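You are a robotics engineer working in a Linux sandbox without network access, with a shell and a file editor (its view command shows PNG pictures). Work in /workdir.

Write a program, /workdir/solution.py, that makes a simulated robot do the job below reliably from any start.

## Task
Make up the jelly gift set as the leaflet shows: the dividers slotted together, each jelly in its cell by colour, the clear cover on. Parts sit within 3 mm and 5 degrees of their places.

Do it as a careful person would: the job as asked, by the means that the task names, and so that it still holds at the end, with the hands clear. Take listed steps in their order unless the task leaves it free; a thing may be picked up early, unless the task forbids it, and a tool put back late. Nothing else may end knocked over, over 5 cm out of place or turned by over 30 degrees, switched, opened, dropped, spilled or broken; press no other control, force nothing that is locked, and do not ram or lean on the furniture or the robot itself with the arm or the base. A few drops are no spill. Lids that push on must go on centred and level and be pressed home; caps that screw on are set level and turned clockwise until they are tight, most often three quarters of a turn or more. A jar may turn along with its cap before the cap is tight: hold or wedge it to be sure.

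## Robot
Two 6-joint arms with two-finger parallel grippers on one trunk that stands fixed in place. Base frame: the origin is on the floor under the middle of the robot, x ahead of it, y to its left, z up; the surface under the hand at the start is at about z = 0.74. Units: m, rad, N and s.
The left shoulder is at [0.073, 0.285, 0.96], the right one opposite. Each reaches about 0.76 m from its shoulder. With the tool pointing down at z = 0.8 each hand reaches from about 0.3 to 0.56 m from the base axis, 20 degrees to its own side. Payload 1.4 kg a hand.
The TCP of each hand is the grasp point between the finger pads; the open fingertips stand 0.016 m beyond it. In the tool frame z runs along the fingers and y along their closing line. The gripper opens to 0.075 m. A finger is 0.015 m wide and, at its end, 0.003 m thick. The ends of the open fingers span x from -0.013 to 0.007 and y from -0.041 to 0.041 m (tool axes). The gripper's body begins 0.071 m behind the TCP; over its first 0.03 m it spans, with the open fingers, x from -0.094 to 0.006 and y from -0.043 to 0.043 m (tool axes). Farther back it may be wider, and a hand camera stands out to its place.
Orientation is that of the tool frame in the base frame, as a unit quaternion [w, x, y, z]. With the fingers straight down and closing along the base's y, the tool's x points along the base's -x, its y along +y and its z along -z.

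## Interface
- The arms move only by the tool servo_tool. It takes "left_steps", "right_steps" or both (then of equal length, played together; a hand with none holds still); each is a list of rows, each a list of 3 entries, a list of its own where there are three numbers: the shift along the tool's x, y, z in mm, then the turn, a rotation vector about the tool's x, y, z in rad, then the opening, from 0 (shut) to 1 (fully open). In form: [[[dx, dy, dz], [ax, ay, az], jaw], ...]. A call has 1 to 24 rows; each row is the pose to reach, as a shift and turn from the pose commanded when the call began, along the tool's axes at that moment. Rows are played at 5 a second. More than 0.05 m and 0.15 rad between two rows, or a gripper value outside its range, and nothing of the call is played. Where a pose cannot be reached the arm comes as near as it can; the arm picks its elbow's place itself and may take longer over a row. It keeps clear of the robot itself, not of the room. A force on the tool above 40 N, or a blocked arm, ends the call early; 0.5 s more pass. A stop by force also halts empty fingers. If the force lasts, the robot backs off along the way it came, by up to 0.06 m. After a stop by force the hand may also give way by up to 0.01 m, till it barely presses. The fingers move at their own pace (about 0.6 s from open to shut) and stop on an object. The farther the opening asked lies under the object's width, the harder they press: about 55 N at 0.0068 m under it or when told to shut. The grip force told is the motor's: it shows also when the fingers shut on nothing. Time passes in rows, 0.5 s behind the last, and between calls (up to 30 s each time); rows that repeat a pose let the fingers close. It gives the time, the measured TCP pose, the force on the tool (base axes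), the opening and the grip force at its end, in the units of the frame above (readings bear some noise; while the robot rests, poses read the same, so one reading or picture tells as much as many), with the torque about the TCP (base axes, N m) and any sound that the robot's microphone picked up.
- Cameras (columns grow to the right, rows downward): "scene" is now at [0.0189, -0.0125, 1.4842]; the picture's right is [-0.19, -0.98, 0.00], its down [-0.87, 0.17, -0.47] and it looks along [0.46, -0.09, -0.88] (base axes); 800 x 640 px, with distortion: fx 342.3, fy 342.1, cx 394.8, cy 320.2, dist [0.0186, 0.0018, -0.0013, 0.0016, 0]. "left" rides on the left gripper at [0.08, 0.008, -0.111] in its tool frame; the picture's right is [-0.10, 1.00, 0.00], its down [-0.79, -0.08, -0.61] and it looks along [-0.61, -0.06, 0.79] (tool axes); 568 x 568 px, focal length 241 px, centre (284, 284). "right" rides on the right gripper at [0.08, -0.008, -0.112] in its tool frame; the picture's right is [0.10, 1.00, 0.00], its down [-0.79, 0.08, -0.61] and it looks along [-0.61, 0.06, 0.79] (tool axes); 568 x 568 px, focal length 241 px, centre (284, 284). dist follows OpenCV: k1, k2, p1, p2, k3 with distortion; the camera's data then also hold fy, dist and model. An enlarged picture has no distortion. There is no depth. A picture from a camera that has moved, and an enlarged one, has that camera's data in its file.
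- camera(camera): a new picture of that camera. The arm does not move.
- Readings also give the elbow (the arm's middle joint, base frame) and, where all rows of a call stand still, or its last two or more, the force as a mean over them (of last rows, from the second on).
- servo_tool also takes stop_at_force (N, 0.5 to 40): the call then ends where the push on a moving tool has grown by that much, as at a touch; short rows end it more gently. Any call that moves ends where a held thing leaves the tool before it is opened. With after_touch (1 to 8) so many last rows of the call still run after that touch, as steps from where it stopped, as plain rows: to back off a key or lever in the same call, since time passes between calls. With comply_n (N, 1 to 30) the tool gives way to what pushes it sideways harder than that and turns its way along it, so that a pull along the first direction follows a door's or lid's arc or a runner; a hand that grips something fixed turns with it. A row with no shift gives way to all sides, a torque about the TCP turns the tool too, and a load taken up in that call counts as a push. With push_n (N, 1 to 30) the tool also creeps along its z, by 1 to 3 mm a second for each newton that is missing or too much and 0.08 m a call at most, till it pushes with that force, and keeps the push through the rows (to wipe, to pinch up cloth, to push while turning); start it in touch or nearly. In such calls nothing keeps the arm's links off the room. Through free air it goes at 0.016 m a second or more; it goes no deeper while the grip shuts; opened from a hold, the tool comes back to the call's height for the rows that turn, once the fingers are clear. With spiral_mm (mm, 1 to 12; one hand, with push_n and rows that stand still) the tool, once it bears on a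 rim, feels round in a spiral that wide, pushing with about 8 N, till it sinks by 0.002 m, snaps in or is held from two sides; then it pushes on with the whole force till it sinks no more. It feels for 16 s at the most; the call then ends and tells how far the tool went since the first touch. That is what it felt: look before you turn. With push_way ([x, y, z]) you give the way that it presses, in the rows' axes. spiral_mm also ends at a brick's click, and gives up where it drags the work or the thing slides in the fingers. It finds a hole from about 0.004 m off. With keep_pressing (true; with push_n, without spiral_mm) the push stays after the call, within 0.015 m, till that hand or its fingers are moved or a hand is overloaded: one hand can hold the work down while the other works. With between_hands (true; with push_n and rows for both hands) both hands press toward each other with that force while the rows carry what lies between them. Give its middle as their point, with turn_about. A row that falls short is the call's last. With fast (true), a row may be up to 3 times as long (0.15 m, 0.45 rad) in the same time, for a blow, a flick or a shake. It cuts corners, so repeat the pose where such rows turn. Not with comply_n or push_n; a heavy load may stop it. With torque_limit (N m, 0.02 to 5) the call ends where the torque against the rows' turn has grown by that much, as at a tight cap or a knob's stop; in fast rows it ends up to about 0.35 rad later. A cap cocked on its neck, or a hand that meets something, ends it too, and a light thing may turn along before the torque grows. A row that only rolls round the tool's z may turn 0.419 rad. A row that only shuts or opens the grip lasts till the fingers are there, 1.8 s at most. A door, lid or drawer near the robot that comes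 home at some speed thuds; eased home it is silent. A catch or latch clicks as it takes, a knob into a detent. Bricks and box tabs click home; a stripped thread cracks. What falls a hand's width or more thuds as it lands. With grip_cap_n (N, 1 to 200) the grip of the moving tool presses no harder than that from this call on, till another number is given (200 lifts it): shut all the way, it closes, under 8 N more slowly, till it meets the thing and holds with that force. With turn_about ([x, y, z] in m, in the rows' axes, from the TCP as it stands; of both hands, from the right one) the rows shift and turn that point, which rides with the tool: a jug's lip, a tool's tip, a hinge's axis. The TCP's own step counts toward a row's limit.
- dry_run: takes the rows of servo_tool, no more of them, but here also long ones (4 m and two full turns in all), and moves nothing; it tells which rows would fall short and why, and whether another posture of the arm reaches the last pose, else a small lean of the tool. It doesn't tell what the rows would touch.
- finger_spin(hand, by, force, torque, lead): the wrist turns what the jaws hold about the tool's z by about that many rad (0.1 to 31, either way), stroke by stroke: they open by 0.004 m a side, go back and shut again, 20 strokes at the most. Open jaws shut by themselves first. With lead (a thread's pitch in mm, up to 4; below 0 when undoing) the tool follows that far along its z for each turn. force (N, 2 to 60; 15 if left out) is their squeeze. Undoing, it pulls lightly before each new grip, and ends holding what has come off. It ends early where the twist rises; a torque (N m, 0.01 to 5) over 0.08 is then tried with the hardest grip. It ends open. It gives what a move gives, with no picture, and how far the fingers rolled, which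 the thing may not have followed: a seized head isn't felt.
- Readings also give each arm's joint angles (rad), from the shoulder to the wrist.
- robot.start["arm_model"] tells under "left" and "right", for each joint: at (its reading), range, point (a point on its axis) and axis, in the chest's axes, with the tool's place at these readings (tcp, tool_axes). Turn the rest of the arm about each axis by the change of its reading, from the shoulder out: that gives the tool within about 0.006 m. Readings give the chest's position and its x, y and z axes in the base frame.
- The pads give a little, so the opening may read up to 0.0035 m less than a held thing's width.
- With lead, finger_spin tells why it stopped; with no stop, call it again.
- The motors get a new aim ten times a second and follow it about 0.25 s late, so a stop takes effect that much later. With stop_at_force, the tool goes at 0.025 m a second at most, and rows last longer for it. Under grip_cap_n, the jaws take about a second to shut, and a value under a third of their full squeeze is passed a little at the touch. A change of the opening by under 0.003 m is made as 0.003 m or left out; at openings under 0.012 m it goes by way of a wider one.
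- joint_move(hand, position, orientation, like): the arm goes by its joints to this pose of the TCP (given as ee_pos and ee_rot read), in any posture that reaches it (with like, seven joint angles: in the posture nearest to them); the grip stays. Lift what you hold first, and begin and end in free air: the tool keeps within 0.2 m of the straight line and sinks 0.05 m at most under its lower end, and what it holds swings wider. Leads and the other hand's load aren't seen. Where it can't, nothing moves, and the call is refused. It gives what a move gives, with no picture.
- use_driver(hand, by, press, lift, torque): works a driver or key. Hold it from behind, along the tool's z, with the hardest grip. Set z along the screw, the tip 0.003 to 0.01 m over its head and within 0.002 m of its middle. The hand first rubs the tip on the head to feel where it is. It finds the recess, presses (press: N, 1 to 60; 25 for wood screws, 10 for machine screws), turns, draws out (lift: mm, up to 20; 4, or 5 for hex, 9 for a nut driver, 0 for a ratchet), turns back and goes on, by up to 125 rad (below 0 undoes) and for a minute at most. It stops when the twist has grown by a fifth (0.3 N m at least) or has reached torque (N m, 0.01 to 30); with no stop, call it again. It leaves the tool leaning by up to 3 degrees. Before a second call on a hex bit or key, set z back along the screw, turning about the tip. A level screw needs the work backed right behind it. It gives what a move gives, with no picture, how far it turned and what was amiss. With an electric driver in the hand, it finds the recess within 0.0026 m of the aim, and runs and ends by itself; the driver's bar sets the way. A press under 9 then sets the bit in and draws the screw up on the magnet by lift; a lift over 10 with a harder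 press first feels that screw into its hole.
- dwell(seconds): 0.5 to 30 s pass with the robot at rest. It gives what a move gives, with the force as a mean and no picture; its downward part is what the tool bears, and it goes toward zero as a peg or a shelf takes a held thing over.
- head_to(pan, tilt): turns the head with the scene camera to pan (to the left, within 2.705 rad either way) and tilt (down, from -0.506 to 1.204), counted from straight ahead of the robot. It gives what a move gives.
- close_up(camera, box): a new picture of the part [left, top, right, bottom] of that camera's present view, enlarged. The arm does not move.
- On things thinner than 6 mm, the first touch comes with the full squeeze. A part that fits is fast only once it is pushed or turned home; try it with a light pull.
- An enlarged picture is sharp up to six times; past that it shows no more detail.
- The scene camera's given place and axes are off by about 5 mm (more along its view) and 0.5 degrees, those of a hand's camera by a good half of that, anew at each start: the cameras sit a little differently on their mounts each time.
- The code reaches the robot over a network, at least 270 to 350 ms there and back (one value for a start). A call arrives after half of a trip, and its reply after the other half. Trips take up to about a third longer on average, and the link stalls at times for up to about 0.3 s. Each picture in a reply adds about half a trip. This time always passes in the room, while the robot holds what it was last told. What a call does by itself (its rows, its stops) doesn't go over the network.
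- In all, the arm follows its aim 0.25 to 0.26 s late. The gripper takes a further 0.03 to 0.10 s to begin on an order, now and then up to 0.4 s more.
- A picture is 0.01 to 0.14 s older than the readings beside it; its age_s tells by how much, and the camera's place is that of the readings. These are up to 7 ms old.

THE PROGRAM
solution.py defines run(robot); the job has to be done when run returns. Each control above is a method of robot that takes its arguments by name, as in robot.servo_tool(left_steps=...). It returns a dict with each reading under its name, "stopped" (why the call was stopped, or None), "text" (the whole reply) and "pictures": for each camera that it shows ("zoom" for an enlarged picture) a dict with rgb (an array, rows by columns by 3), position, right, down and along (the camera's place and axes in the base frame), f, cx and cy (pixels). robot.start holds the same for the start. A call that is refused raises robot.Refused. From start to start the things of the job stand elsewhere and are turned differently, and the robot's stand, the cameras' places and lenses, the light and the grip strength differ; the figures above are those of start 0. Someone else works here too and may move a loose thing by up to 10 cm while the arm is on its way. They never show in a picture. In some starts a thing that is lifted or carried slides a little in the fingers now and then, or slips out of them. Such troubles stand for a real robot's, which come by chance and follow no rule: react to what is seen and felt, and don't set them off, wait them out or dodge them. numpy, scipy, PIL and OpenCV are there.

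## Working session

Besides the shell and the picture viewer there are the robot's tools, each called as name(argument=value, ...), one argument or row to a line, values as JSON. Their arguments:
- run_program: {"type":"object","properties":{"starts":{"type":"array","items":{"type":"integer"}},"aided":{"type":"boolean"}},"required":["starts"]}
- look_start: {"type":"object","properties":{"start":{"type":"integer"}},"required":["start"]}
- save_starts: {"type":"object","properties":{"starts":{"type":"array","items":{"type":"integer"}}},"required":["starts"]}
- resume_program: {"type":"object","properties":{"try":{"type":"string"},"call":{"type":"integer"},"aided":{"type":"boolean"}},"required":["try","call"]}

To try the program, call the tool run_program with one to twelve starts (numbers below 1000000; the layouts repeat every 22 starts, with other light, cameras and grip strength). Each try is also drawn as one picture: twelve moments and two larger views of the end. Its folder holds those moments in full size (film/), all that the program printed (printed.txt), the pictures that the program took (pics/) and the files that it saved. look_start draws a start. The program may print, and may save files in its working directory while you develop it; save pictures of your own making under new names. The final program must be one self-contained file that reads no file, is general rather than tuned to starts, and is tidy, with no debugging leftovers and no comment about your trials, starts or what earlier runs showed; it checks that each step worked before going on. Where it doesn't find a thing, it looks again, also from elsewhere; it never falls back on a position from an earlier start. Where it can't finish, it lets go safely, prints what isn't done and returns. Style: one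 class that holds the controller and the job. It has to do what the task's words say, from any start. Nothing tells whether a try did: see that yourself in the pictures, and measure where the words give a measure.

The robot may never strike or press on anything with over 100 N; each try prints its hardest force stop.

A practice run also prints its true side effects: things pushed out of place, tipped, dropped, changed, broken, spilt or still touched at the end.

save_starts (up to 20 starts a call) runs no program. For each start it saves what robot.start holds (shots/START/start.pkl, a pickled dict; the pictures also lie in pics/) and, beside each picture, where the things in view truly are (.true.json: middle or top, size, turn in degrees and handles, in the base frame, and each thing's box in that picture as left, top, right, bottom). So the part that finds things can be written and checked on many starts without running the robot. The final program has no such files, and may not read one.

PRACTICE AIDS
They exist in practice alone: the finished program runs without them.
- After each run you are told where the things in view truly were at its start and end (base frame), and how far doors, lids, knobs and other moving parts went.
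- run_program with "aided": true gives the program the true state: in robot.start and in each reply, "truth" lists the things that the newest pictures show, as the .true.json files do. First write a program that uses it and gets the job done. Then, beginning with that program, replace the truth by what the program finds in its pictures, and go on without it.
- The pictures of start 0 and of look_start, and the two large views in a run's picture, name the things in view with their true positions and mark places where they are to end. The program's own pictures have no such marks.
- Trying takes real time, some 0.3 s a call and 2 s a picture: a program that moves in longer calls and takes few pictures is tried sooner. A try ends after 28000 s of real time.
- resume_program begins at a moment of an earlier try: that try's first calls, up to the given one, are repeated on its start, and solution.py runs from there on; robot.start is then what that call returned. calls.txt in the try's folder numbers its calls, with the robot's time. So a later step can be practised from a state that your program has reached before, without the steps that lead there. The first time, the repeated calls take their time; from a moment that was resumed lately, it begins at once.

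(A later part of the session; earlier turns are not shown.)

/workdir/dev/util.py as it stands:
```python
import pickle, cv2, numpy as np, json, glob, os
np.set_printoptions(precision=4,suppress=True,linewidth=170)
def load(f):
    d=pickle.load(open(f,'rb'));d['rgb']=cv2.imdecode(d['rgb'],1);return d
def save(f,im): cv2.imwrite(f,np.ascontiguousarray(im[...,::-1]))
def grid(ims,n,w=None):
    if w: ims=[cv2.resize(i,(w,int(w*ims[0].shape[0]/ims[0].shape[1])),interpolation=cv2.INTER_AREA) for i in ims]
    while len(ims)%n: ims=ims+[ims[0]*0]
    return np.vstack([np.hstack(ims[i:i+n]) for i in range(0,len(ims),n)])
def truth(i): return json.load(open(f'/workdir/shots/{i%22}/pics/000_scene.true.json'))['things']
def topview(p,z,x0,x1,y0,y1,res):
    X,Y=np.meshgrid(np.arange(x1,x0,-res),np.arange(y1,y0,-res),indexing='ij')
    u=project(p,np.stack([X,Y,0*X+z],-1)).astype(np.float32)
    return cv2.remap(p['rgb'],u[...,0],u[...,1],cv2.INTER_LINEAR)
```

```bash
cd /workdir && cat src/7b_choosing.py src/8_moving.py src/9_job.py
```

```text
    # ------------------------------------------------------------ choosing

    def levels(self, without):
        heights = height_map(self.ground, self.bodies(without))
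        return [widened(heights, mm) for mm, _ in CLEARANCES]

    def reach_costs(self, tools):
        """For each arm, a cost that grows toward the joints' limits, at these poses or a little above."""
        margins = np.array([[joint_margin(joints_for(hand, raised(tools, height)) - self.mean[arm.offsets])
                             for hand, arm in self.arms.items()] for height in (0, HOVER)]).min(0)
        return np.where(margins > 0.03, 0.2 / np.maximum(margins, 0.03), np.inf)

    def hold_costs(self, kind, T, levels, releasing=False):
        """By arm, grasp and turn, the cost of having the hand at a thing that stands at T."""
        grasps = GRASPS[kind]
        tools = T @ grasps.turns @ grasps.tools[:, None]
        costs = self.reach_costs(tools)
        for width in set(grasps.widths):
            chosen = np.isfinite(costs).any(0) & (grasps.widths == width)[:, None]
            costs[:, chosen] += room_cost(levels, tools[chosen], width + (grasps.release if releasing else grasps.opening))
        return costs

    def transfer(self, thing, picks, puts, goal, base=None):
        """The cheapest way to take a thing to a goal, which is given relative to a base."""
        grasps = GRASPS[thing.kind]
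        total = grasps.costs + picks.min(2) + puts.min(2)
        best = side, grasp = np.unravel_index(total.argmin(), total.shape)
        before, after = grasps.turns[picks[best].argmin()], grasps.turns[puts[best].argmin()]
        return Record(thing=thing, arm=list(self.arms.values())[side], cost=total[best], width=grasps.widths[grasp],
                      grip=before @ grasps.tools[grasp], goal=goal @ after @ inverse(before), base=base)

    def detour(self, thing, picks, puts, levels):
        """The first leg of the cheapest way by a free spot on the table, where the grasp can change."""
        yaws = (0,) if thing.kind in JELLY_RGB else np.radians(range(0, 180, 15))
        spots = np.array([upright(x, y, TABLE, yaw) for x in np.arange(0.3, 0.63, 0.02)
                          for y in np.arange(-0.5, 0.35, 0.02) for yaw in yaws])
        spots = spots[depth_in(widened(levels[-1], 6), spots, footprint(thing.shape)) < 0.001]
        best = Record(cost=np.inf)
        for spot in spots[np.random.default_rng(0).permutation(len(spots))[:80]]:
            there = self.hold_costs(thing.kind, spot, levels)
            leg = self.transfer(thing, picks, there, spot)
            leg.cost += self.transfer(thing, there, puts, spot).cost + DETOUR_COST
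            best = min(best, leg, key=lambda way: way.cost)
        return best

    def misfit(self, thing, place):
        """How far a thing is from a place, as a share of what is allowed."""
        T = inverse(self.where(self.tray) @ place.T) @ self.where(thing)
        turn = lean_of(T) if thing.kind in JELLY_RGB else np.hypot(lean_of(T), wrapped(yaw_of(T), np.pi))
        return max(np.linalg.norm(moved(T, thing.shape.middle) - thing.shape.middle) / 0.003, turn / np.radians(5))

    def seated(self, thing):
        return any(place.kind == thing.kind and self.misfit(thing, place) < FIT for step in self.steps for place in step)

    def open_places(self):
        """What is left to fill, step by step."""
        steps = [[place for place in step
                  if not any(thing.kind == place.kind and self.misfit(thing, place) < FIT for thing in self.things)]
                 for step in self.steps]
        return [step for step in steps if step]

    def way_to(self, place, detours):
        """The cheapest way to bring a fitting thing to a place. One that is nearly there goes first."""
        loose = [thing for thing in self.things if thing.kind == place.kind and not self.seated(thing)]
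        ways = [Record(cost=np.inf)]
        for thing in [thing for thing in loose if self.misfit(thing, place) < 8] or loose:
            levels = self.levels(without=thing)
            picks = self.hold_costs(thing.kind, self.where(thing), levels)
            puts = self.hold_costs(thing.kind, self.where(self.tray) @ place.T, levels, releasing=True)
            ways.append(self.transfer(thing, picks, puts, place.T, self.tray))
            if detours and thing.kind not in DIVIDERS and np.isfinite(picks.min() + puts.min()):
                ways.append(self.detour(thing, picks, puts, levels))
        return min(ways, key=lambda way: way.cost)

    def next_way(self, step):
        """Fills a step from its far end, so that the hand needn't reach over what is already in."""
        tray = self.where(self.tray)
        step = sorted(step, key=lambda place: -np.linalg.norm((tray @ place.T)[:3, 3] - shoulder("right")))
        ways = []
        for detours, place in product((False, True), step):
            ways.append(self.way_to(place, detours))
            if ways[-1].cost < EASY:
                break
        return min(ways, key=lambda way: way.cost)

    def better_stand(self):
        """A way to draw the tray a little, if the places that are left are hard to reach where it is."""
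        now, levels = self.where(self.tray), self.levels(without=self.tray)
        shifts = [(x, y) for x, y in product(np.arange(-3, 4) * 0.013, repeat=2) if np.hypot(x, y) < 0.042]
        stands = np.array([now] + [pose((x, y, 0)) @ self.tray.home @ upright(0, 0, 0, yaw)
                                   for x, y in shifts for yaw in np.radians(range(-24, 25, 8))])
        steps = np.array([step_between(now, stand) for stand in stands])
        costs = 2 + 20 * np.linalg.norm(steps[:, :2], axis=1) + 2 * abs(steps[:, 5])
        for share in (0.5, 1):
            passed = np.array([now @ nudge(share * step) for step in steps])
            costs[depth_in(levels[1], passed, footprint(self.tray.shape)) > 0.03] = np.inf
        costs[0] = 0
        for place in sum(self.open_places(), []):
            costs += np.minimum(self.place_costs(place, stands), 40) * (0.3 if place.kind in JELLY_RGB else 1)
        picks = self.hold_costs("tray", now, levels)
        for k in np.argsort(costs)[:np.sum(costs < costs[0])]:
            way = self.transfer(self.tray, picks, self.hold_costs("tray", stands[k], levels), stands[k])
            if way.cost < EASY:
                return way

    def place_costs(self, place, stands):
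        """Roughly what it would cost to fill a place, for each of these poses of the tray."""
        grasps, thinned = GRASPS[place.kind], 3 if place.kind in JELLY_RGB else 1
        tools = stands[:, None, None] @ place.T @ grasps.turns[::thinned] @ grasps.tools[:, None]
        picks = [self.hold_costs(thing.kind, self.where(thing), self.levels(thing)).min(2)[:, None] for thing in self.things
                 if thing.kind == place.kind not in JELLY_RGB and thing.parent is None]
        return np.max([(grasps.costs + pick + self.reach_costs(tools).min(3)).min((0, 2)) for pick in picks or [0]], axis=0)

    # ------------------------------------------------------------ moving

    def true_pose(self, arm, command):
        q = joints_for(arm.hand, command)
        return self.follow(self.arm_chain(arm, q), self.mean)[0] @ inverse(link_poses(arm.hand, q)[-1]) @ command

    def command_for(self, arm, T):
        """The pose to command so that the tool truly comes to T."""
        command = T
        for _ in range(4):
            command = command @ inverse(self.true_pose(arm, command)) @ T
        return command

    def play(self, arm, commands, **options):
        """Sends the tool through commanded poses. Gives the reason if it was stopped."""
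        start, arm.parked = arm.read, False
        for part in (commands[k:k + 24] for k in range(0, len(commands), 24)):
            steps = [step_between(start, T) for T in part]
            rows = [[(1000 * step[:3]).tolist(), step[3:].tolist(), arm.jaw] for step in steps]
            reply = self.robot.servo_tool(**{arm.hand + "_steps": rows}, **options)
            self.note(reply)
            if reply["stopped"]:
                return reply["stopped"]
            start = part[-1]

    def move(self, arm, *poses, pace=0.015, **options):
        """Goes through true poses on straight lines."""
        return self.play(arm, path_through([arm.read] + [self.command_for(arm, T) for T in poses], pace), **options)

    def travel(self, arm, T):
        """Goes to a pose by the joints, high enough to clear all that stands on the table."""
        end = self.command_for(arm, T)
        first, last = joints_for(arm.hand, arm.read), joints_for(arm.hand, end)
        between = np.linspace(first, last, int(abs(last - first).max() / 0.07) + 2)[1:-1]
        path = [arm.read, *(link_poses(arm.hand, q)[-1] for q in between), end]
        points = gripper_points(round(arm.width if arm.held else OPEN * arm.jaw, 3))
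        if arm.held:
            points = np.vstack([points, moved(arm.held.T, footprint(arm.held.shape))])
        heights = widened(height_map(self.ground, self.bodies(without=arm.held)), 12)
        rise = depth_in(heights, np.array([self.true_pose(arm, P) for P in path_through(path, 0.015)]), points).max() + 0.01
        if rise > 0.002:
            path = [path[0], *(raised(P, rise) for P in (path[0], *path, end)), end]
        stop = self.play(arm, path_through(path, 0.04))
        require(not stop, f"the {arm.hand} arm was stopped on its way: {stop}")

    def set_fingers(self, arm, width):
        arm.jaw = min(1.0, float(width) / OPEN)
        self.play(arm, [arm.read])

    def park(self, arm):
        if not arm.parked:
            self.travel(arm, PARKED[arm.hand])
            arm.parked = True

    def viewpoint(self, arm, spot, turn, tilt, height):
        """A pose in easy reach from which the hand's camera sees a spot."""
        out = spot[:2] - shoulder(arm.hand)[:2]
        heading = np.arctan2(out[1], out[0]) + turn
        near = spot[:2] - (0.02 + 0.15 * tilt) * np.array([np.cos(heading), np.sin(heading)])
        for back in np.arange(0, 0.4, 0.02):
            T = tool_pose((*(near - back * unit(out)), height), heading, tilt)
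            if joint_margin(joints_for(arm.hand, T)) > 0.2:
                break
        return T

    def train(self, arm):
        """Learns an arm's errors by looking at the tray and at its own fingertips in several postures."""
        arm.jaw, tips, matched = 1.0, self.new_thing("fingertips", arm, pose()), 0
        for turn, tilt, height in TRAINING:
            self.travel(arm, self.viewpoint(arm, self.where(self.tray)[:3, 3], SIDE[arm.hand] * turn, tilt, height))
            view = self.picture(arm.hand)
            if (self.observe(view, self.tray) or 0) >= SUPPORT:
                self.study(view)
                self.observe(self.picture(arm.hand, FINGERTIP_BOX), tips)
                matched += 1
        arm.trained = matched >= 2
        require(arm.trained, f"the {arm.hand} hand's camera doesn't see the tray")

    # ------------------------------------------------------------ the job

    def look(self, arm, *things, overhead=False):
        """Looks with the hand's camera, and from the head too if asked or if it takes that to see the things."""
        self.study(self.picture(arm.hand))
        shares = [thing.support or 0 for thing in things]
        if overhead or min(shares, default=1) < SUPPORT:
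            self.study(self.overhead(self.where(things[0])[:3, 3] + 0.15 * np.vstack([np.eye(3), -np.eye(3)])))
            shares = [max(share, thing.support or 0) for share, thing in zip(shares, things)]
        return min(shares, default=1) >= SUPPORT

    def take(self, way):
        arm, thing = way.arm, way.thing

        def tool(height):
            return raised(self.where(thing) @ way.grip, height)

        arm.jaw = float(way.width + GRASPS[thing.kind].opening) / OPEN
        self.travel(arm, tool(HOVER))
        self.loosen(thing, flat(0.002, 0.01))
        require(self.look(arm, thing), f"the {thing.kind} is not where it was")
        require(not self.move(arm, tool(0.025), tool(0), stop_at_force=25), f"no room to take the {thing.kind}")
        self.look(arm)
        if np.linalg.norm(step_between(self.where(arm), tool(0))[:3]) > 0.0012:
            self.move(arm, tool(0))
        self.set_fingers(arm, 0)
        offset = step_between(tool(0), self.where(arm)) * (1, 0, 1, 0, 1, 0)
        arm.held = thing
        self.restate(thing, self.where(arm) @ inverse(way.grip @ nudge(offset)), GRIPPED * ((1, 1, 1, 5, 1, 5) if thing.kind in JELLY_RGB else 1), arm)
        self.check_hold(way)

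    def check_hold(self, way):
        require(0.4 * way.width < way.arm.width and abs(way.arm.width - way.width) < 0.004, f"the {way.thing.kind} is not in the fingers")

    def tool_for(self, way, height):
        """Where the tool has to be for the held thing to be so high over its goal."""
        return raised(self.where(way.base) @ way.goal, height) @ inverse(self.where(way.thing)) @ self.where(way.arm)

    def error(self, way, height):
        """How far the corners of the held thing are from there, sideways and in height."""
        corners = box(*zip(way.thing.shape.low, way.thing.shape.high))
        misses = moved(self.where(way.thing), corners) - moved(raised(self.where(way.base) @ way.goal, height), corners)
        return np.linalg.norm(misses[:, :2], axis=1).max(), abs(misses[:, 2]).max()

    def line_up(self, way, height, tolerance, overhead):
        for attempt in range(4):
            things = (way.thing, self.tray) if way.base else (way.thing,)
            seen = self.look(way.arm, *things, overhead=overhead and not attempt)
            require(seen or not overhead, f"the held {way.thing.kind} or the tray is not where it should be")
            sideways, upward = self.error(way, height)
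            if sideways < tolerance and upward < 0.002:
                break
            self.move(way.arm, self.tool_for(way, height))

    def put(self, way):
        arm, thing = way.arm, way.thing
        high, low = (0.036, 0.031) if thing.kind in DIVIDERS else (0.052, 0.033 if thing.kind == "cover" else 0.004)
        self.move(arm, raised(self.where(arm), high + 0.004))
        self.check_hold(way)
        self.travel(arm, self.tool_for(way, high))
        self.check_hold(way)
        self.loosen(thing, SLIDE)
        self.loosen(self.tray, flat(0.001, 0.005))
        self.line_up(way, high, 0.003, True)
        require(not self.move(arm, self.tool_for(way, high), self.tool_for(way, low), stop_at_force=25), "something is in the way")
        self.line_up(way, low, 0.0007, False)
        self.move(arm, self.tool_for(way, -0.0005), pace=0.005, stop_at_force=25)
        self.release(way)

    def drag(self, way):
        self.move(way.arm, self.tool_for(way, 0), pace=0.008)
        self.release(way)

    def release(self, way):
        arm, thing = way.arm, way.thing
        T = self.where(thing)
        self.set_fingers(arm, way.width + GRASPS[thing.kind].release)
        arm.held = None
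        if way.base:
            self.restate(thing, self.where(way.base) @ way.goal, SEATED, way.base)
            for other in self.things:
                if other.parent is self.tray:
                    self.loosen(other, flat(0.0003, 0.001))
            self.loosen(self.tray, flat(0.0015, 0.01))
        else:
            self.restate(thing, upright(*T[:2, 3], TABLE, yaw_of(T)), flat(0.003, 0.03))
        self.move(arm, raised(self.where(arm), HOVER))
        require(self.look(arm, thing), f"the {thing.kind} is not where it was put")

    def carry_out(self, way):
        for other in self.arms.values():
            if other is not way.arm:
                self.park(other)
        if not way.arm.trained:
            return self.train(way.arm)
        self.take(way)
        self.drag(way) if way.thing is self.tray else self.put(way)

    def let_go(self):
        for arm in self.arms.values():
            if arm.held:
                thing, T = arm.held, self.where(arm.held)
                self.set_fingers(arm, arm.width + 0.012)
                arm.held, thing.found = None, False
                self.restate(thing, T, flat(0.01, 0.1))
            if not arm.parked:
                self.move(arm, raised(self.where(arm), HOVER))

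    def work(self):
        self.survey()
        troubles = 0
        for _ in range(40):
            try:
                steps = self.open_places()
                if not steps or troubles > 3:
                    break
                way = (len(steps) == len(self.steps) and self.better_stand()) or self.next_way(steps[0])
                require(np.isfinite(way.cost), "no way")
                self.carry_out(way)
            except RuntimeError as trouble:
                print(trouble)
                troubles += 1
                self.let_go()
                self.survey()
        self.survey()


def run(robot):
    GiftSet(robot).work()
```

```bash
cd /workdir && cat dev/hooks.py dev/off.py dev/fake.py dev/x1.py
```

```text
# ================= DEV HOOKS (never part of the final program) =================
import pickle as _pickle, time as _time, traceback as _tb, builtins as _bi, sys as _sys
_LOG = []; _REC = []; _N = [0, 0.0]
def _log(*a): _LOG.append('%3d %4.0fs ' % tuple(_N) + ' '.join(str(x) for x in a))
def print(*a): _log('PRINT', *a); _bi.print('[%d]' % _N[0], *a)
def _r(v, k=1e3, n=1): return '(' + ' '.join('%.*f' % (n, x * k) for x in np.ravel(v)) + ')'
def _d(s): return _r(s[:3]) + _r(s[3:], 57.3)
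class _Robot:
    def __init__(s, robot):
        s.r = robot; s.start = robot.start; s.Refused = getattr(robot, 'Refused', KeyError); s.truth = None
        _REC.append(('start', {}, s.strip(robot.start)))
    def strip(s, r):
        r = dict(r); r['pictures'] = {c: {k: v for k, v in p.items() if k != 'rgb'} for c, p in r.get('pictures', {}).items()}; return r
    def __getattr__(s, name):
        def call(**kw):
            r = getattr(s.r, name)(**kw); _N[0] += 1; _N[1] = r.get('time', _N[1]); _REC.append((name, kw, s.strip(r)))
            if name == 'servo_tool':
                h = 'left' if 'left_steps' in kw else 'right'; rows = kw[h + '_steps']
                extra = [l for l in r['text'].split('\n') if not l.startswith(('time', 'left', 'right', 'chest', 'head'))]
                _log('   servo', h[0], len(rows), _r(rows[-1][0], 1), 'F' + _r(r[h + '_contact_force'], 1, 0), 'w%.1f' % (r[h + '_width'] * 1e3), *extra)
            return r
        return call
def _wrap(name, after=None, before=None):
    if not hasattr(GiftSet, name): return
    f = getattr(GiftSet, name)
    def g(self, *a, **k):
        if before: before(self, *a, **k)
        r = f(self, *a, **k)
        if after: after(self, r, *a, **k)
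        return r
    setattr(GiftSet, name, g)
def _short(t): return t.kind[:2] + t.kind[5:7] * (' ' in t.kind)
def _study(self, r, view):
    _log('   see', view.arm.hand[0] if view.arm else 's', ' '.join('%s%s%d' % (_short(t), '*' * (t.parent is not None and t.parent.kind == 'arm') + "'" * (t.parent is self.tray), t.support * 100) for t in self.things if t.support is not None))
def _fit(self, t):
    ps = [p for s in self.steps for p in s if p.kind == t.kind]
    if not ps: return ''
    p = min(ps, key=lambda p: self.misfit(t, p)); T = inverse(self.where(self.tray) @ p.T) @ self.where(t)
    return '%s %.2f%s' % (_short(t), self.misfit(t, p), _r(moved(T, t.shape.middle) - t.shape.middle) + '%.1f' % np.degrees(lean_of(T)))
def _way(self, way):
    T = self.where(way.thing) @ way.grip
    _log('WAY', way.thing.kind, way.arm.hand, 'cost %.1f tilt %.0f' % (way.cost, np.degrees(np.arccos(-T[2, 2]))), 'from', _r(T[:3, 3], 1e3, 0), 'to', _r((self.where(way.base) @ way.goal)[:3, 3], 1e3, 0), '' if way.base else 'TABLE')
_wrap('study', _study); _wrap('carry_out', before=_way)
_wrap('survey', lambda s, r, *a, **k: _log('SURVEY missing', [t.kind for t in s.roster if not t.found]))
_wrap('error', lambda s, r, way, h: _log('  err h%.0f' % (h * 1e3), _r(r), 'inhand', _d(step_between(pose(), inverse(s.where(way.arm)) @ s.where(way.thing) @ way.grip))))
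_wrap('release', lambda s, r, way, *a, **k: _log('  FIT', _fit(s, way.thing)))
_obs = GiftSet.observe
def _observe(self, view, thing, *a, **k):
    r = _obs(self, view, thing, *a, **k)
    if thing.kind == 'fingertips': _log('   tips', r and round(r, 2))
    return r
GiftSet.observe = _observe
def run(robot):
    job = GiftSet(_Robot(robot)); t = _time.process_time(); run.job = job
    try: job.work()
    except Exception: print(_tb.format_exc()[-900:])
    finally:
        try:
            fits = [_fit(job, t) for t in job.things if t.kind in GRASPS and t is not job.tray]; _log('END', *fits)
            _bi.print('calls %d, %.0f s, cpu %.0f s; found %d; misfits' % (*_N, _time.process_time() - t, len(job.things)), ' '.join(f.split('(')[0].replace(' ', '') for f in fits))
        finally:
            open('log.txt', 'w').write('\n'.join(_LOG) + '\n'); _pickle.dump(_REC, open('rec.pkl', 'wb'))
# offline helpers on top of src/*
import pickle,json,glob,os,sys,time
_src=''.join(open(f).read() for f in sorted(glob.glob('/workdir/src/[1-9]*.py')))
open('/tmp/all.py','w').write(_src);exec(compile(_src,'/tmp/all.py','exec'))
exec(open('/workdir/dev/util.py').read())
from scipy.spatial.transform import Rotation as Rot
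def qpose(r,h):
    q=r[h+'_ee_rot'];return pose(r[h+'_ee_pos'],Rot.from_quat([*q[1:],q[0]]).as_matrix())
def V(f):
    p=load(f);v=view_of(p);v.cam=p['cam'];v.last=p['last'];v.name=f;return v
def draw(v,es,im=None):
    im=v.rgb.astype('uint8').copy() if im is None else im
    for e,m in es:
        for a,f in zip(e.spots,m.found):
            x,y=np.round(a).astype(int)
            if 0<x<im.shape[1]-1 and 0<y<im.shape[0]-1: im[y:y+2,x:x+2]=(0,255,0) if f else (255,0,255)
    return im
_align=align;LAST=[None]
def align(v,e,*a):
    m=_align(v,e,*a);LAST[0]=(e,m);return m
def tT(t,z=TABLE): return upright(*t['centre'][:2],z,np.radians(t['yaw']))
def true_things(i):
    tr=truth(i);W=[('tray',tT(tr[0]))]
    for k in range(1,6): W.append(('long' if k<3 else 'short',tT(tr[k],.748)))
    for n,ks in(('long',[1,2]),('short',[3,4,5])): W.append((n+' rack',upright(*np.mean([tr[k]['centre'][:2] for k in ks],0),TABLE,np.radians(tr[ks[0]]['yaw']))))
    for k,t in enumerate(tr[6:]):
        if 'jelly' in t['name']: W.append((t['name'].split()[0],tT(t)))
    return W
def feed(job,f):
    v=V(f);job.note(v.last);return job.attach(v,v.cam)
# kinematic fake robot: catches Python errors; pictures are the survey's, later matches are faked
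import pickle,sys,os
exec(compile(open('/workdir/solution.py').read(),'solution.py','exec'))
exec(open('/workdir/dev/util.py').read())
from scipy.spatial.transform import Rotation as Rot
class Fake:
    Refused=KeyError
    def __init__(s,i):
        s.i=i;s.start=pickle.load(open(f'/workdir/shots/{i}/start.pkl','rb'));s.n=0;s.w={h:.075 for h in SIDE};s.t=0
        s.T={h:pose(s.start[h+'_ee_pos'],Rot.from_quat(np.roll(s.start[h+'_ee_rot'],-1)).as_matrix()) for h in SIDE}
    def reply(s):
        r=dict(stopped=None,text='',time=s.t)
        for h,T in s.T.items(): r.update({h+'_ee_pos':T[:3,3],h+'_ee_rot':np.roll(Rot.from_matrix(T[:3,:3]).as_quat(),1),h+'_joint angles':np.insert(joints_for(h,T),2,0),h+'_width':s.w[h],h+'_contact_force':[0,0,0]})
        return r
    def servo_tool(s,left_steps=None,right_steps=None,**k):
        h,rows=('left',left_steps) if left_steps else ('right',right_steps);assert 1<=len(rows)<=24;P=s.T[h]
        for p,a,j in rows:
            T=s.T[h]@nudge(np.r_[np.array(p)/1e3,a]);d=step_between(P,T);assert np.linalg.norm(d[:3])<.05 and np.linalg.norm(d[3:])<.15 and 0<=j<=1 and type(j) is float;P=T
            if joint_margin(joints_for(h,T))<0: _log('LIMIT',joints_for(h,T).round(2));_bi.print('LIMIT',_N[0],joints_for(h,T).round(2))
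        s.T[h]=P;s.w[h]=max(j*.075,WAY[0].width if j==0 else 0);s.t+=.5+.2*len(rows);return s.reply()
    def pic(s,c):
        if c=='scene': s.n+=1;return load(f'/workdir/sv/{s.i}/{"rl"[s.n%2]}.pk')
        p=load(f'/workdir/sv/{s.i}/R1.pk');C=s.T[c]@CAMERA_MOUNT[c];p.update(position=C[:3,3],right=C[:3,0],down=C[:3,1],along=C[:3,2]);return p
    def close_up(s,camera,box): return dict(pictures=dict(zoom=s.pic(camera)))
    def camera(s,camera): return dict(pictures={camera:s.pic(camera)})
WAY=[None];_wrap('carry_out',before=lambda s,w:WAY.__setitem__(0,w))
_o2=GiftSet.observe
def ob(s,v,t,*a,**k):
    if s.robot.r.n<=2 and not v.arm: return _o2(s,v,t,*a,**k)
    return .9
GiftSet.observe=ob
os.chdir('/tmp')
for i in map(int,sys.argv[1:]): _LOG.clear();run(Fake(i))
def run(robot):
    job=GiftSet(_Robot(robot));arm=job.arms['right'];job.park(job.arms['left']);rng=np.random.default_rng(1);out=[]
    for name,T in (('far',tool_pose((.52,-.04,.87),1.55,.5)),('mid',tool_pose((.5,-.2,.86),.3,.35)),('tilt',tool_pose((.68,-.15,.87),.3,.85))):
        job.travel(arm,T);job.note(job.robot.dwell(seconds=2));C=arm.read
        def send(Ts):
            nonlocal C
            rows=[[(1e3*step_between(C,P)[:3]).tolist(),step_between(C,P)[3:].tolist(),1.] for P in Ts];C=Ts[-1]
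            job.note(job.robot.servo_tool(right_steps=rows))
        C0=C
        for k in range(60):
            mode=k%6;G=C0@nudge(np.r_[rng.normal(size=3)*.001,rng.normal(size=3)*.003]);A=C
            if mode==0: send([G])
            if mode==1: send([G]*5)
            if mode==2: send([A@nudge(step_between(A,G)*s) for s in(.25,.5,.75,1)])
            if mode==3: send([raised(G,.006),raised(G,.006),raised(G,.003),G])
            if mode==4: send([raised(G,.02),raised(G,.02),raised(G,.015),raised(G,.01),raised(G,.005),G])
            if mode==5: send([G]*12)
            e=[(arm.read-G)[:3,3]]
            for j in range(3): job.note(job.robot.dwell(seconds=.5));e.append((arm.read-G)[:3,3])
            out.append((name,mode,np.array(e),arm.force))
    _pickle.dump(out,open('out.pkl','wb'))
```

```bash
cd /workdir && cut -c1-230 runs/012_start13/log.txt | sed -n 1,200p
```

```text
  1    5s    servo l 21 (22.5 409.2 -19.5) F(2 0 -0) w75.0
  2    8s    servo r 13 (83.7 56.5 -19.8) F(2 -1 1) w75.0
  4    8s SURVEY missing []
  4    8s WAY tray right cost 0.8 tilt 20 from (576 -186 775) to (597 -65 740) TABLE
  5   23s    servo r 22 (216.4 458.5 59.1) F(0 -0 -0) w75.0
  6   23s    see r tr69 co72 sh r94 lora86 sh71 sh80 sh63 lo84 lo55 pu96 pu100 gr78 pi96 re98
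  7   23s    tips 0.8
  8   27s    servo r 10 (-68.6 35.9 28.3) F(-5 -2 -2) w75.0
  9   27s    see r tr71 co86 lora81 lo96 lo76 or30 gr62 pi91 ye64 re70
 10   27s    tips 0.81
 11   33s    servo r 21 (-47.5 -69.6 29.1) F(-8 -1 -2) w75.0
 12   33s    see r tr56 co67 sh r100 lora92 sh65 sh68 sh67 lo94 lo92 gr96
 13   33s    tips 0.77
 14   39s    servo r 17 (-2.7 56.2 14.1) F(3 1 0) w75.0
 15   39s    see r tr73 co70 lora96 lo97 lo75 gr68 re92
 16   39s    tips 0.8
 16   39s WAY tray right cost 0.8 tilt 20 from (577 -187 775) to (597 -65 740) TABLE
 17   45s    servo r 12 (16.1 -82.4 68.7) F(-7 -1 1) w21.2
 18   45s    see r tr79 co60 gr77 pi92 re96
 19   48s    servo r 4 (13.6 -2.5 40.4) F(-0 1 1) w21.2
 20   48s    see r tr73 pi85 re90
 21   50s    servo r 1 (-0.3 1.3 0.0) F(-3 -1 0) w21.2
 22   51s    servo r 1 (0.0 0.0 0.0) F(2 -0 2) w6.6
 23   54s    servo r 12 (70.8 48.4 -25.4) F(0 -1 2) w6.6
 24   55s    servo r 1 (0.0 0.0 0.0) F(-1 -0 -0) w18.6
 25   56s    servo r 3 (-13.4 -0.9 -37.8) F(0 -0 -1) w18.6
 26   56s    see r tr72 lora65 lo86 or30 pu86 pi90 ye21 re23
 26   56s   FIT 
 26   56s WAY long right cost 1.9 tilt 45 from (450 -69 775) to (621 -76 746) 
 27   64s    servo r 19 (65.3 55.5 -27.6) F(-2 -0 0) w18.6
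 28   64s    see r tr66 co26 sh r98 lora85 sh72 sh70 sh55 lo96 lo83
 29   67s    servo r 4 (29.7 4.9 30.9) F(0 -1 1) w18.6
 30   67s    see r tr73 co42 sh r100 lora100 sh85 sh76 sh36 lo84 lo66
 31   68s    servo r 1 (1.2 0.6 0.3) F(-1 -1 1) w18.6
 32   70s    servo r 1 (0.0 0.0 0.0) F(-1 -0 1) w2.2
 33   71s    servo r 3 (-28.4 -1.2 -28.6) F(2 1 -3) w2.2
 34   76s    servo r 21 (-32.5 -164.0 43.1) F(-4 1 1) w2.2
 35   76s    see r tr74 co32 lo71 lo*91
 36   76s    see s tr61 co56 lo*99
 36   76s   err h36 (2.7 0.6) inhand (-0.9 -0.1 -1.1)(0.0 -0.1 0.0)
 37   78s    servo r 2 (3.5 1.6 4.4) F(1 1 1) w2.2
 38   78s    see r tr73 co29 lo73 lo*91
 38   78s   err h31 (2.0 1.3) inhand (-0.8 -0.1 -1.1)(0.0 -0.1 0.0)
 39   80s    servo r 1 (-0.3 0.6 1.6) F(-7 -1 1) w2.2
 40   80s    see r tr69 co30 lo59 lo*91
 40   80s   err h31 (1.0 1.3) inhand (-0.8 -0.1 -1.0)(0.1 -0.1 -0.0)
 41   82s    servo r 1 (-0.8 0.6 -0.6) F(4 1 -0) w2.2
 42   82s    see r tr67 co20 lo67 lo*91
 42   82s   err h31 (1.6 2.1) inhand (-0.8 -0.1 -1.0)(0.1 -0.1 -0.0)
 43   83s    servo r 1 (-1.7 -1.4 -1.1) F(-5 -0 1) w2.2
 44   83s    see r tr73 co27 lo69 lo*89
 44   83s   err h31 (1.9 3.2) inhand (-0.8 -0.1 -1.0)(0.1 -0.1 -0.0)
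 45   85s    servo r 1 (2.6 1.5 1.2) F(0 0 0) w2.2
 46   87s    servo r 7 (23.1 0.7 22.7) F(6 0 1) w2.2
 47   88s    servo r 1 (0.0 0.0 0.0) F(1 -0 -0) w14.2
 48   90s    servo r 3 (-28.1 -1.1 -28.5) F(0 1 -1) w14.2
 49   90s    see r tr70 co32 lo80 lo'52
 49   90s   FIT lo 0.91(-0.0 -2.7 0.3)0.6
 49   90s WAY long right cost 2.1 tilt 45 from (616 -81 774) to (622 -76 746) 
 50   94s    servo r 1 (-4.9 2.7 -5.4) F(4 1 -0) w17.2
 51   94s    see r tr74 co32 sh r97 lo81 lo'62
 52   97s    servo r 4 (29.4 -1.5 31.1) F(-0 -1 1) w17.2
 53   97s    see r tr69 co20 lo'73
 54   99s    servo r 1 (1.9 -0.4 1.6) F(-8 -1 3) w17.2
 55  100s    servo r 1 (0.0 0.0 0.0) F(4 -0 2) w2.2
 56  101s    servo r 3 (-28.3 -1.4 -28.4) F(-4 -1 -1) w2.2
 57  103s    servo r 5 (1.3 -0.8 0.5) F(0 1 1) w2.2
 58  103s    see r tr71 co30 lo67 lo*85
 59  103s    see s tr63 co82 lo*98
 59  103s   err h36 (0.7 2.7) inhand (1.2 -0.1 -1.3)(0.0 0.3 0.0)
 60  105s    servo r 1 (1.9 0.5 1.3) F(8 1 -2) w2.2
 61  105s    see r tr71 co29 lo67 lo*91
 61  105s   err h36 (2.2 4.4) inhand (1.3 -0.1 -1.3)(0.0 0.3 0.0)
 62  107s    servo r 1 (-4.1 -1.3 -1.9) F(-4 -1 -0) w2.2
 63  107s    see r tr70 co25 lo69 lo*85
 63  107s   err h36 (2.7 3.7) inhand (1.3 -0.1 -1.3)(0.0 0.3 0.0)
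 64  109s    servo r 1 (2.7 2.2 1.7) F(-8 -1 0) w2.2
 65  109s    see r tr72 co30 lo64 lo*89
 65  109s   err h36 (1.0 0.9) inhand (1.3 -0.1 -1.3)(0.1 0.3 -0.0)
 66  111s    servo r 2 (4.2 0.8 3.9) F(6 0 -0) w2.2
 67  111s    see r tr68 co21 lo68 lo*89
 67  111s   err h31 (4.5 4.0) inhand (1.3 -0.1 -1.3)(0.1 0.3 -0.0)
 68  112s    servo r 1 (-4.1 -3.0 -0.3) F(-8 -1 1) w2.2
 69  112s    see r tr72 co28 lo63 lo*91
 69  112s   err h31 (2.1 3.5) inhand (1.3 -0.1 -1.3)(0.1 0.3 -0.0)
 70  114s    servo r 1 (2.6 1.6 1.4) F(8 2 -1) w2.2
 71  114s    see r tr69 co22 lo75 lo*87
 71  114s   err h31 (1.5 2.1) inhand (1.3 -0.1 -1.3)(0.1 0.3 -0.0)
 72  116s    servo r 1 (-1.8 -0.7 -0.9) F(-2 -1 0) w2.2
 73  116s    see r tr73 co26 lo65 lo*89
 73  116s   err h31 (2.0 2.3) inhand (1.3 -0.1 -1.3)(0.1 0.3 -0.0)
 74  117s    servo r 1 (1.8 1.6 0.8) F(-5 -1 -0) w2.2
 75  120s    servo r 7 (23.1 0.4 22.4) F(-6 -2 0) w2.2
 76  122s    servo r 1 (0.0 0.0 0.0) F(-0 -0 -0) w14.2
 77  123s    servo r 3 (-28.2 -1.2 -28.4) F(-0 0 -0) w14.2
 78  123s    see r tr75 co30 lo71 lo'50
 78  123s   FIT lo 0.68(-0.4 -1.9 0.5)1.6
 78  123s WAY long right cost 1.2 tilt 30 from (418 -52 777) to (572 -56 746) 
 79  129s    servo r 14 (22.6 199.6 -39.0) F(3 0 -0) w17.2
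 80  129s    see r tr72 co51 sh r85 lora73 sh58 sh63 lo82 lo'90
 81  132s    servo r 4 (22.3 1.1 36.0) F(-1 -1 1) w17.2
 82  132s    see r tr67 co40 sh r94 lora73 sh59 sh47 lo76 lo'81
 83  134s    servo r 1 (0.5 0.4 1.6) F(0 0 1) w17.2
 84  135s    servo r 1 (0.0 0.0 0.0) F(-2 -1 0) w2.2
 85  136s    servo r 3 (-20.1 -1.0 -34.9) F(-1 1 -2) w2.2
 86  141s    servo r 19 (-44.0 -144.8 31.0) F(5 2 0) w2.2
 87  141s    see r tr81 co50 sh r100 lora95 sh93 sh59 sh64 lo*94 lo'40
 88  141s    see s tr63 co84 lora84 lo*95
 88  141s   err h36 (2.7 3.2) inhand (-0.8 -0.1 -0.2)(-0.0 0.4 0.1)
 89  143s    servo r 1 (3.4 -0.7 1.3) F(6 2 -0) w2.2
 90  143s    see r tr80 co41 sh r100 lora95 sh90 sh75 sh70 lo*89 lo'3
 90  143s   err h36 (1.1 2.3) inhand (-0.7 -0.1 -0.1)(-0.0 0.3 0.1)
 91  145s    servo r 1 (-0.8 -0.9 -2.1) F(-1 -1 -1) w2.2
 92  145s    see r tr79 co36 sh r100 lora95 sh85 sh64 sh62 lo*89 lo'1
 92  145s   err h36 (1.3 0.4) inhand (-0.7 -0.1 -0.1)(-0.0 0.3 0.1)
 93  147s    servo r 2 (2.2 1.1 4.8) F(-2 -1 1) w2.2
 94  147s    see r tr81 co51 sh r100 lora95 sh85 sh71 sh72 lo*91 lo'11
 94  147s   err h31 (1.5 4.1) inhand (-0.6 -0.1 -0.1)(-0.0 0.3 0.1)
 95  148s    servo r 1 (1.6 1.2 3.1) F(0 -0 1) w2.2
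 96  148s    see r tr82 co40 sh r100 lora95 sh88 sh75 sh63 lo*89 lo'12
 96  148s   err h31 (1.1 1.5) inhand (-0.6 -0.1 -0.1)(-0.0 0.3 0.1)
 97  150s    servo r 1 (-1.4 0.8 -0.9) F(4 1 1) w2.2
 98  150s    see r tr81 co45 sh r100 lora95 sh89 sh76 sh62 lo*79 lo'32
 98  150s   err h31 (1.7 2.7) inhand (-0.6 -0.1 -0.1)(-0.0 0.3 0.1)
 99  152s    servo r 1 (-2.6 -0.3 -1.3) F(-1 -1 -0) w2.2
100  152s    see r tr80 co41 sh r100 lora95 sh90 sh74 sh70 lo*81 lo'9
100  152s   err h31 (0.4 0.9) inhand (-0.6 -0.1 -0.1)(-0.0 0.3 0.1)
101  155s    servo r 7 (15.1 0.4 26.8) F(-3 -2 -0) w2.2
102  156s    servo r 1 (0.0 0.0 0.0) F(-4 -2 0) w14.2
103  157s    servo r 3 (-19.9 -0.9 -34.8) F(-0 -0 -1) w14.2
104  157s    see r tr73 co57 sh r100 lora94 sh93 sh61 sh68 lo'77 lo'67
104  157s   FIT lo 0.33(-0.5 -0.4 0.0)1.6
104  157s WAY short left cost 1.8 tilt 40 from (416 195 776) to (619 -15 746) 
105  164s    servo r 24 (428.4 164.7 -435.3) F(2 -3 1) w14.2
106  165s    servo r 2 (39.3 -31.3 -9.9) F(-1 0 -1) w14.2
107  170s    servo l 18 (102.8 -416.5 60.3) F(-5 4 -2) w75.0
108  170s    see l tr74 co93 sh r73 lora90 sh40 sh52 sh86 lo'95 lo'96 or43 pu66 pu95 gr27 pi59 ye39 re35
109  170s    tips 0.74
110  174s    servo l 10 (-71.8 -46.7 29.2) F(-5 5 -1) w75.0
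111  174s    see l tr74 co90 sh r98 lora68 sh80 sh76 lo'93 lo'93 or30 gr60 pi95 re70
112  174s    tips 0.81
113  180s    servo l 21 (-49.9 69.1 30.4) F(-6 2 -1) w75.0
114  180s    see l tr68 co82 lora62 sh100 sh94 sh100 lo'88 lo'90 pu11 gr40 pi39 re36
115  180s    tips 0.8
116  185s    servo l 14 (-34.2 -29.0 22.1) F(-1 1 -1) w75.0
117  185s    see l tr81 co80 lora92 lo'83 lo'98 or23 or27 pu33 pu89 gr12 gr21 pi40 ye34 ye31 re15 re39
118  185s    tips 0.8
118  185s WAY short left cost 2.0 tilt 40 from (420 192 776) to (621 -19 746) 
119  190s    servo l 16 (175.3 106.3 -57.4) F(-4 -2 2) w17.2
120  190s    see l tr67 co58 sh r79 lora99 sh97 sh75 sh77 lo'87 lo'94 pu30 pi12
121  193s    servo l 3 (27.8 -1.6 28.2) F(-1 -1 1) w17.2
122  193s    see l tr57 co51 sh r84 sh85 sh68 sh52 pi8
123  195s    servo l 1 (0.0 0.0 0.0) F(-1 -0 2) w2.0
124  196s    servo l 3 (-25.6 0.6 -30.9) F(1 0 -1) w2.0
125  202s    servo l 24 (-202.9 147.9 144.5) F(2 -2 -1) w2.0
126  203s    servo l 2 (13.9 -0.4 17.0) F(3 -2 -0) w2.0
127  203s    see l tr78 co66 sh*78 lo'81 lo'81 or20 gr35 re28
128  203s    see s tr79 lo'97 lo'98
128  203s   err h36 (1.7 3.3) inhand (-0.6 -0.1 -1.6)(-0.0 -0.6 -0.0)
129  206s    servo l 1 (2.2 1.2 1.4) F(3 -3 0) w2.0
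130  206s    see l tr73 co67 sh*86 lo'81 lo'90 or19 gr16 re25
130  206s   err h36 (1.3 2.0) inhand (-0.6 -0.1 -1.6)(-0.0 -0.5 -0.0)
131  208s    servo l 1 (-1.8 0.7 -0.8) F(-1 -0 1) w2.0
132  208s    see l tr79 co70 sh*73 lo'84 lo'93 or20 gr22 re25
132  208s   err h36 (1.5 3.5) inhand (-0.6 -0.1 -1.5)(-0.1 -0.6 -0.0)
133  209s    servo l 1 (3.0 0.4 1.6) F(7 -4 -2) w2.0
134  209s    see l tr75 co66 sh*86 lo'77 lo'94 or19 gr22 re39
134  209s   err h36 (1.6 3.3) inhand (-0.6 -0.1 -1.5)(-0.1 -0.5 -0.0)
135  211s    servo l 1 (-2.7 -0.6 -1.6) F(5 -3 -2) w2.0
136  212s    servo l 2 (3.0 -1.2 4.0) F(1 -0 1) w2.0
137  212s    see l tr75 co66 sh*84 lo'79 lo'95 or20 gr19 re23
137  212s   err h31 (0.9 2.3) inhand (-0.6 -0.1 -1.5)(-0.1 -0.5 -0.0)
138  214s    servo l 1 (1.4 -0.8 1.6) F(-1 1 1) w2.0
139  214s    see l tr73 co67 sh*86 lo'76 lo'95 or20 gr32 re33
139  214s   err h31 (0.9 1.3) inhand (-0.6 -0.1 -1.4)(-0.1 -0.5 -0.0)
140  215s    servo l 1 (1.1 -0.7 0.8) F(2 -2 0) w2.0
141  215s    see l tr64 co69 sh*94 lo'76 lo'87 or19 gr36 re27
141  215s   err h31 (0.7 2.5) inhand (-0.6 -0.1 -1.4)(-0.1 -0.5 -0.0)
142  217s    servo l 1 (-1.2 -0.3 -2.3) F(0 -0 -2) w2.0
143  217s    see l tr61 co70 sh*92 lo'70 lo'92 or19 gr34 re28
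143  217s   err h31 (0.7 2.8) inhand (-0.6 -0.1 -1.3)(-0.1 -0.5 -0.0)
144  219s    servo l 1 (-1.9 -0.2 -1.7) F(0 -0 -1) w2.0
145  221s    servo l 7 (20.1 -0.5 25.6) F(7 -4 -1) w2.0
146  222s    servo l 1 (0.0 0.0 0.0) F(2 -2 -2) w14.0
147  224s    servo l 3 (-25.2 1.0 -31.2) F(0 0 -2) w14.0
148  224s    see l tr71 co69 sh'32 lo'74 lo'87 or19 gr28 re31
149  224s    see s tr77 sh'41 lo'96 lo'100
149  224s PRINT the short is not where it was put
150  226s    servo l 3 (-25.1 1.2 -31.2) F(-2 1 -0) w14.0
151  231s    servo l 21 (333.9 267.8 -428.6) F(0 -1 -1) w14.0
153  231s SURVEY missing []
153  231s WAY short right cost 1.7 tilt 40 from (352 163 776) to (603 -70 746) 
154  239s    servo r 24 (282.8 541.2 130.0) F(0 -1 1) w17.2
155  241s    servo r 8 (-100.9 174.6 118.8) F(-5 -5 -0) w17.2
156  241s    see r co74 sh r83 sh74 sh76
157  244s    servo r 4 (25.5 7.9 32.6) F(-4 -3 2) w17.2
158  244s    see r co79 sh r90 sh57 sh57
159  246s    servo r 1 (0.0 0.0 0.0) F(0 0 1) w2.0
160  248s    servo r 3 (-25.6 -1.0 -30.9) F(-0 -2 -2) w2.0
161  254s    servo r 24 (183.7 -159.5 -200.8) F(-7 -5 -1) w2.0
```

```bash
cd /workdir && ls runs/012_start13 runs/012_start13/pics | head -150; cat dev/util.py
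```

```text
runs/012_start13:
calls.txt
film
film.png
log.txt
pics
printed.txt
rec.pkl
solution.py

runs/012_start13/pics:
000_left.json
000_left.png
000_right.json
000_right.png
000_scene.json
000_scene.png
004_zoom.json
004_zoom.png
005_zoom.json
005_zoom.png
008_right.json
008_right.png
009_zoom.json
009_zoom.png
011_right.json
011_right.png
012_zoom.json
012_zoom.png
015_right.json
015_right.png
016_zoom.json
016_zoom.png
019_right.json
019_right.png
020_zoom.json
020_zoom.png
023_right.json
023_right.png
025_right.json
025_right.png
033_right.json
033_right.png
036_right.json
036_right.png
038_right.json
038_right.png
045_right.json
045_right.png
046_zoom.json
046_zoom.png
048_right.json
048_right.png
050_right.json
050_right.png
053_right.json
053_right.png
055_right.json
055_right.png
061_right.json
061_right.png
064_right.json
064_right.png
066_right.json
066_right.png
072_right.json
072_right.png
073_zoom.json
073_zoom.png
076_right.json
076_right.png
078_right.json
078_right.png
080_right.json
080_right.png
082_right.json
082_right.png
085_right.json
085_right.png
087_right.json
087_right.png
089_right.json
089_right.png
095_right.json
095_right.png
098_right.json
098_right.png
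100_right.json
100_right.png
106_right.json
106_right.png
107_zoom.json
107_zoom.png
109_right.json
109_right.png
112_right.json
112_right.png
114_right.json
114_right.png
116_right.json
116_right.png
118_right.json
118_right.png
121_right.json
121_right.png
125_right.json
125_right.png
130_left.json
130_left.png
131_zoom.json
131_zoom.png
134_left.json
134_left.png
135_zoom.json
135_zoom.png
137_left.json
137_left.png
138_zoom.json
138_zoom.png
141_left.json
141_left.png
142_zoom.json
142_zoom.png
144_left.json
144_left.png
146_left.json
146_left.png
152_left.json
152_left.png
153_zoom.json
153_zoom.png
156_left.json
156_left.png
158_left.json
158_left.png
160_left.json
160_left.png
163_left.json
163_left.png
165_left.json
165_left.png
167_left.json
167_left.png
170_left.json
170_left.png
175_left.json
175_left.png
176_zoom.json
176_zoom.png
180_zoom.json
import pickle, cv2, numpy as np, json, glob, os
np.set_printoptions(precision=4,suppress=True,linewidth=170)
def load(f):
    d=pickle.load(open(f,'rb'));d['rgb']=cv2.imdecode(d['rgb'],1);return d
def save(f,im): cv2.imwrite(f,np.ascontiguousarray(im[...,::-1]))
def grid(ims,n,w=None):
    if w: ims=[cv2.resize(i,(w,int(w*ims[0].shape[0]/ims[0].shape[1])),interpolation=cv2.INTER_AREA) for i in ims]
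    while len(ims)%n: ims=ims+[ims[0]*0]
    return np.vstack([np.hstack(ims[i:i+n]) for i in range(0,len(ims),n)])
def truth(i): return json.load(open(f'/workdir/shots/{i%22}/pics/000_scene.true.json'))['things']
def topview(p,z,x0,x1,y0,y1,res):
    X,Y=np.meshgrid(np.arange(x1,x0,-res),np.arange(y1,y0,-res),indexing='ij')
    u=project(p,np.stack([X,Y,0*X+z],-1)).astype(np.float32)
    return cv2.remap(p['rgb'],u[...,0],u[...,1],cv2.INTER_LINEAR)
```

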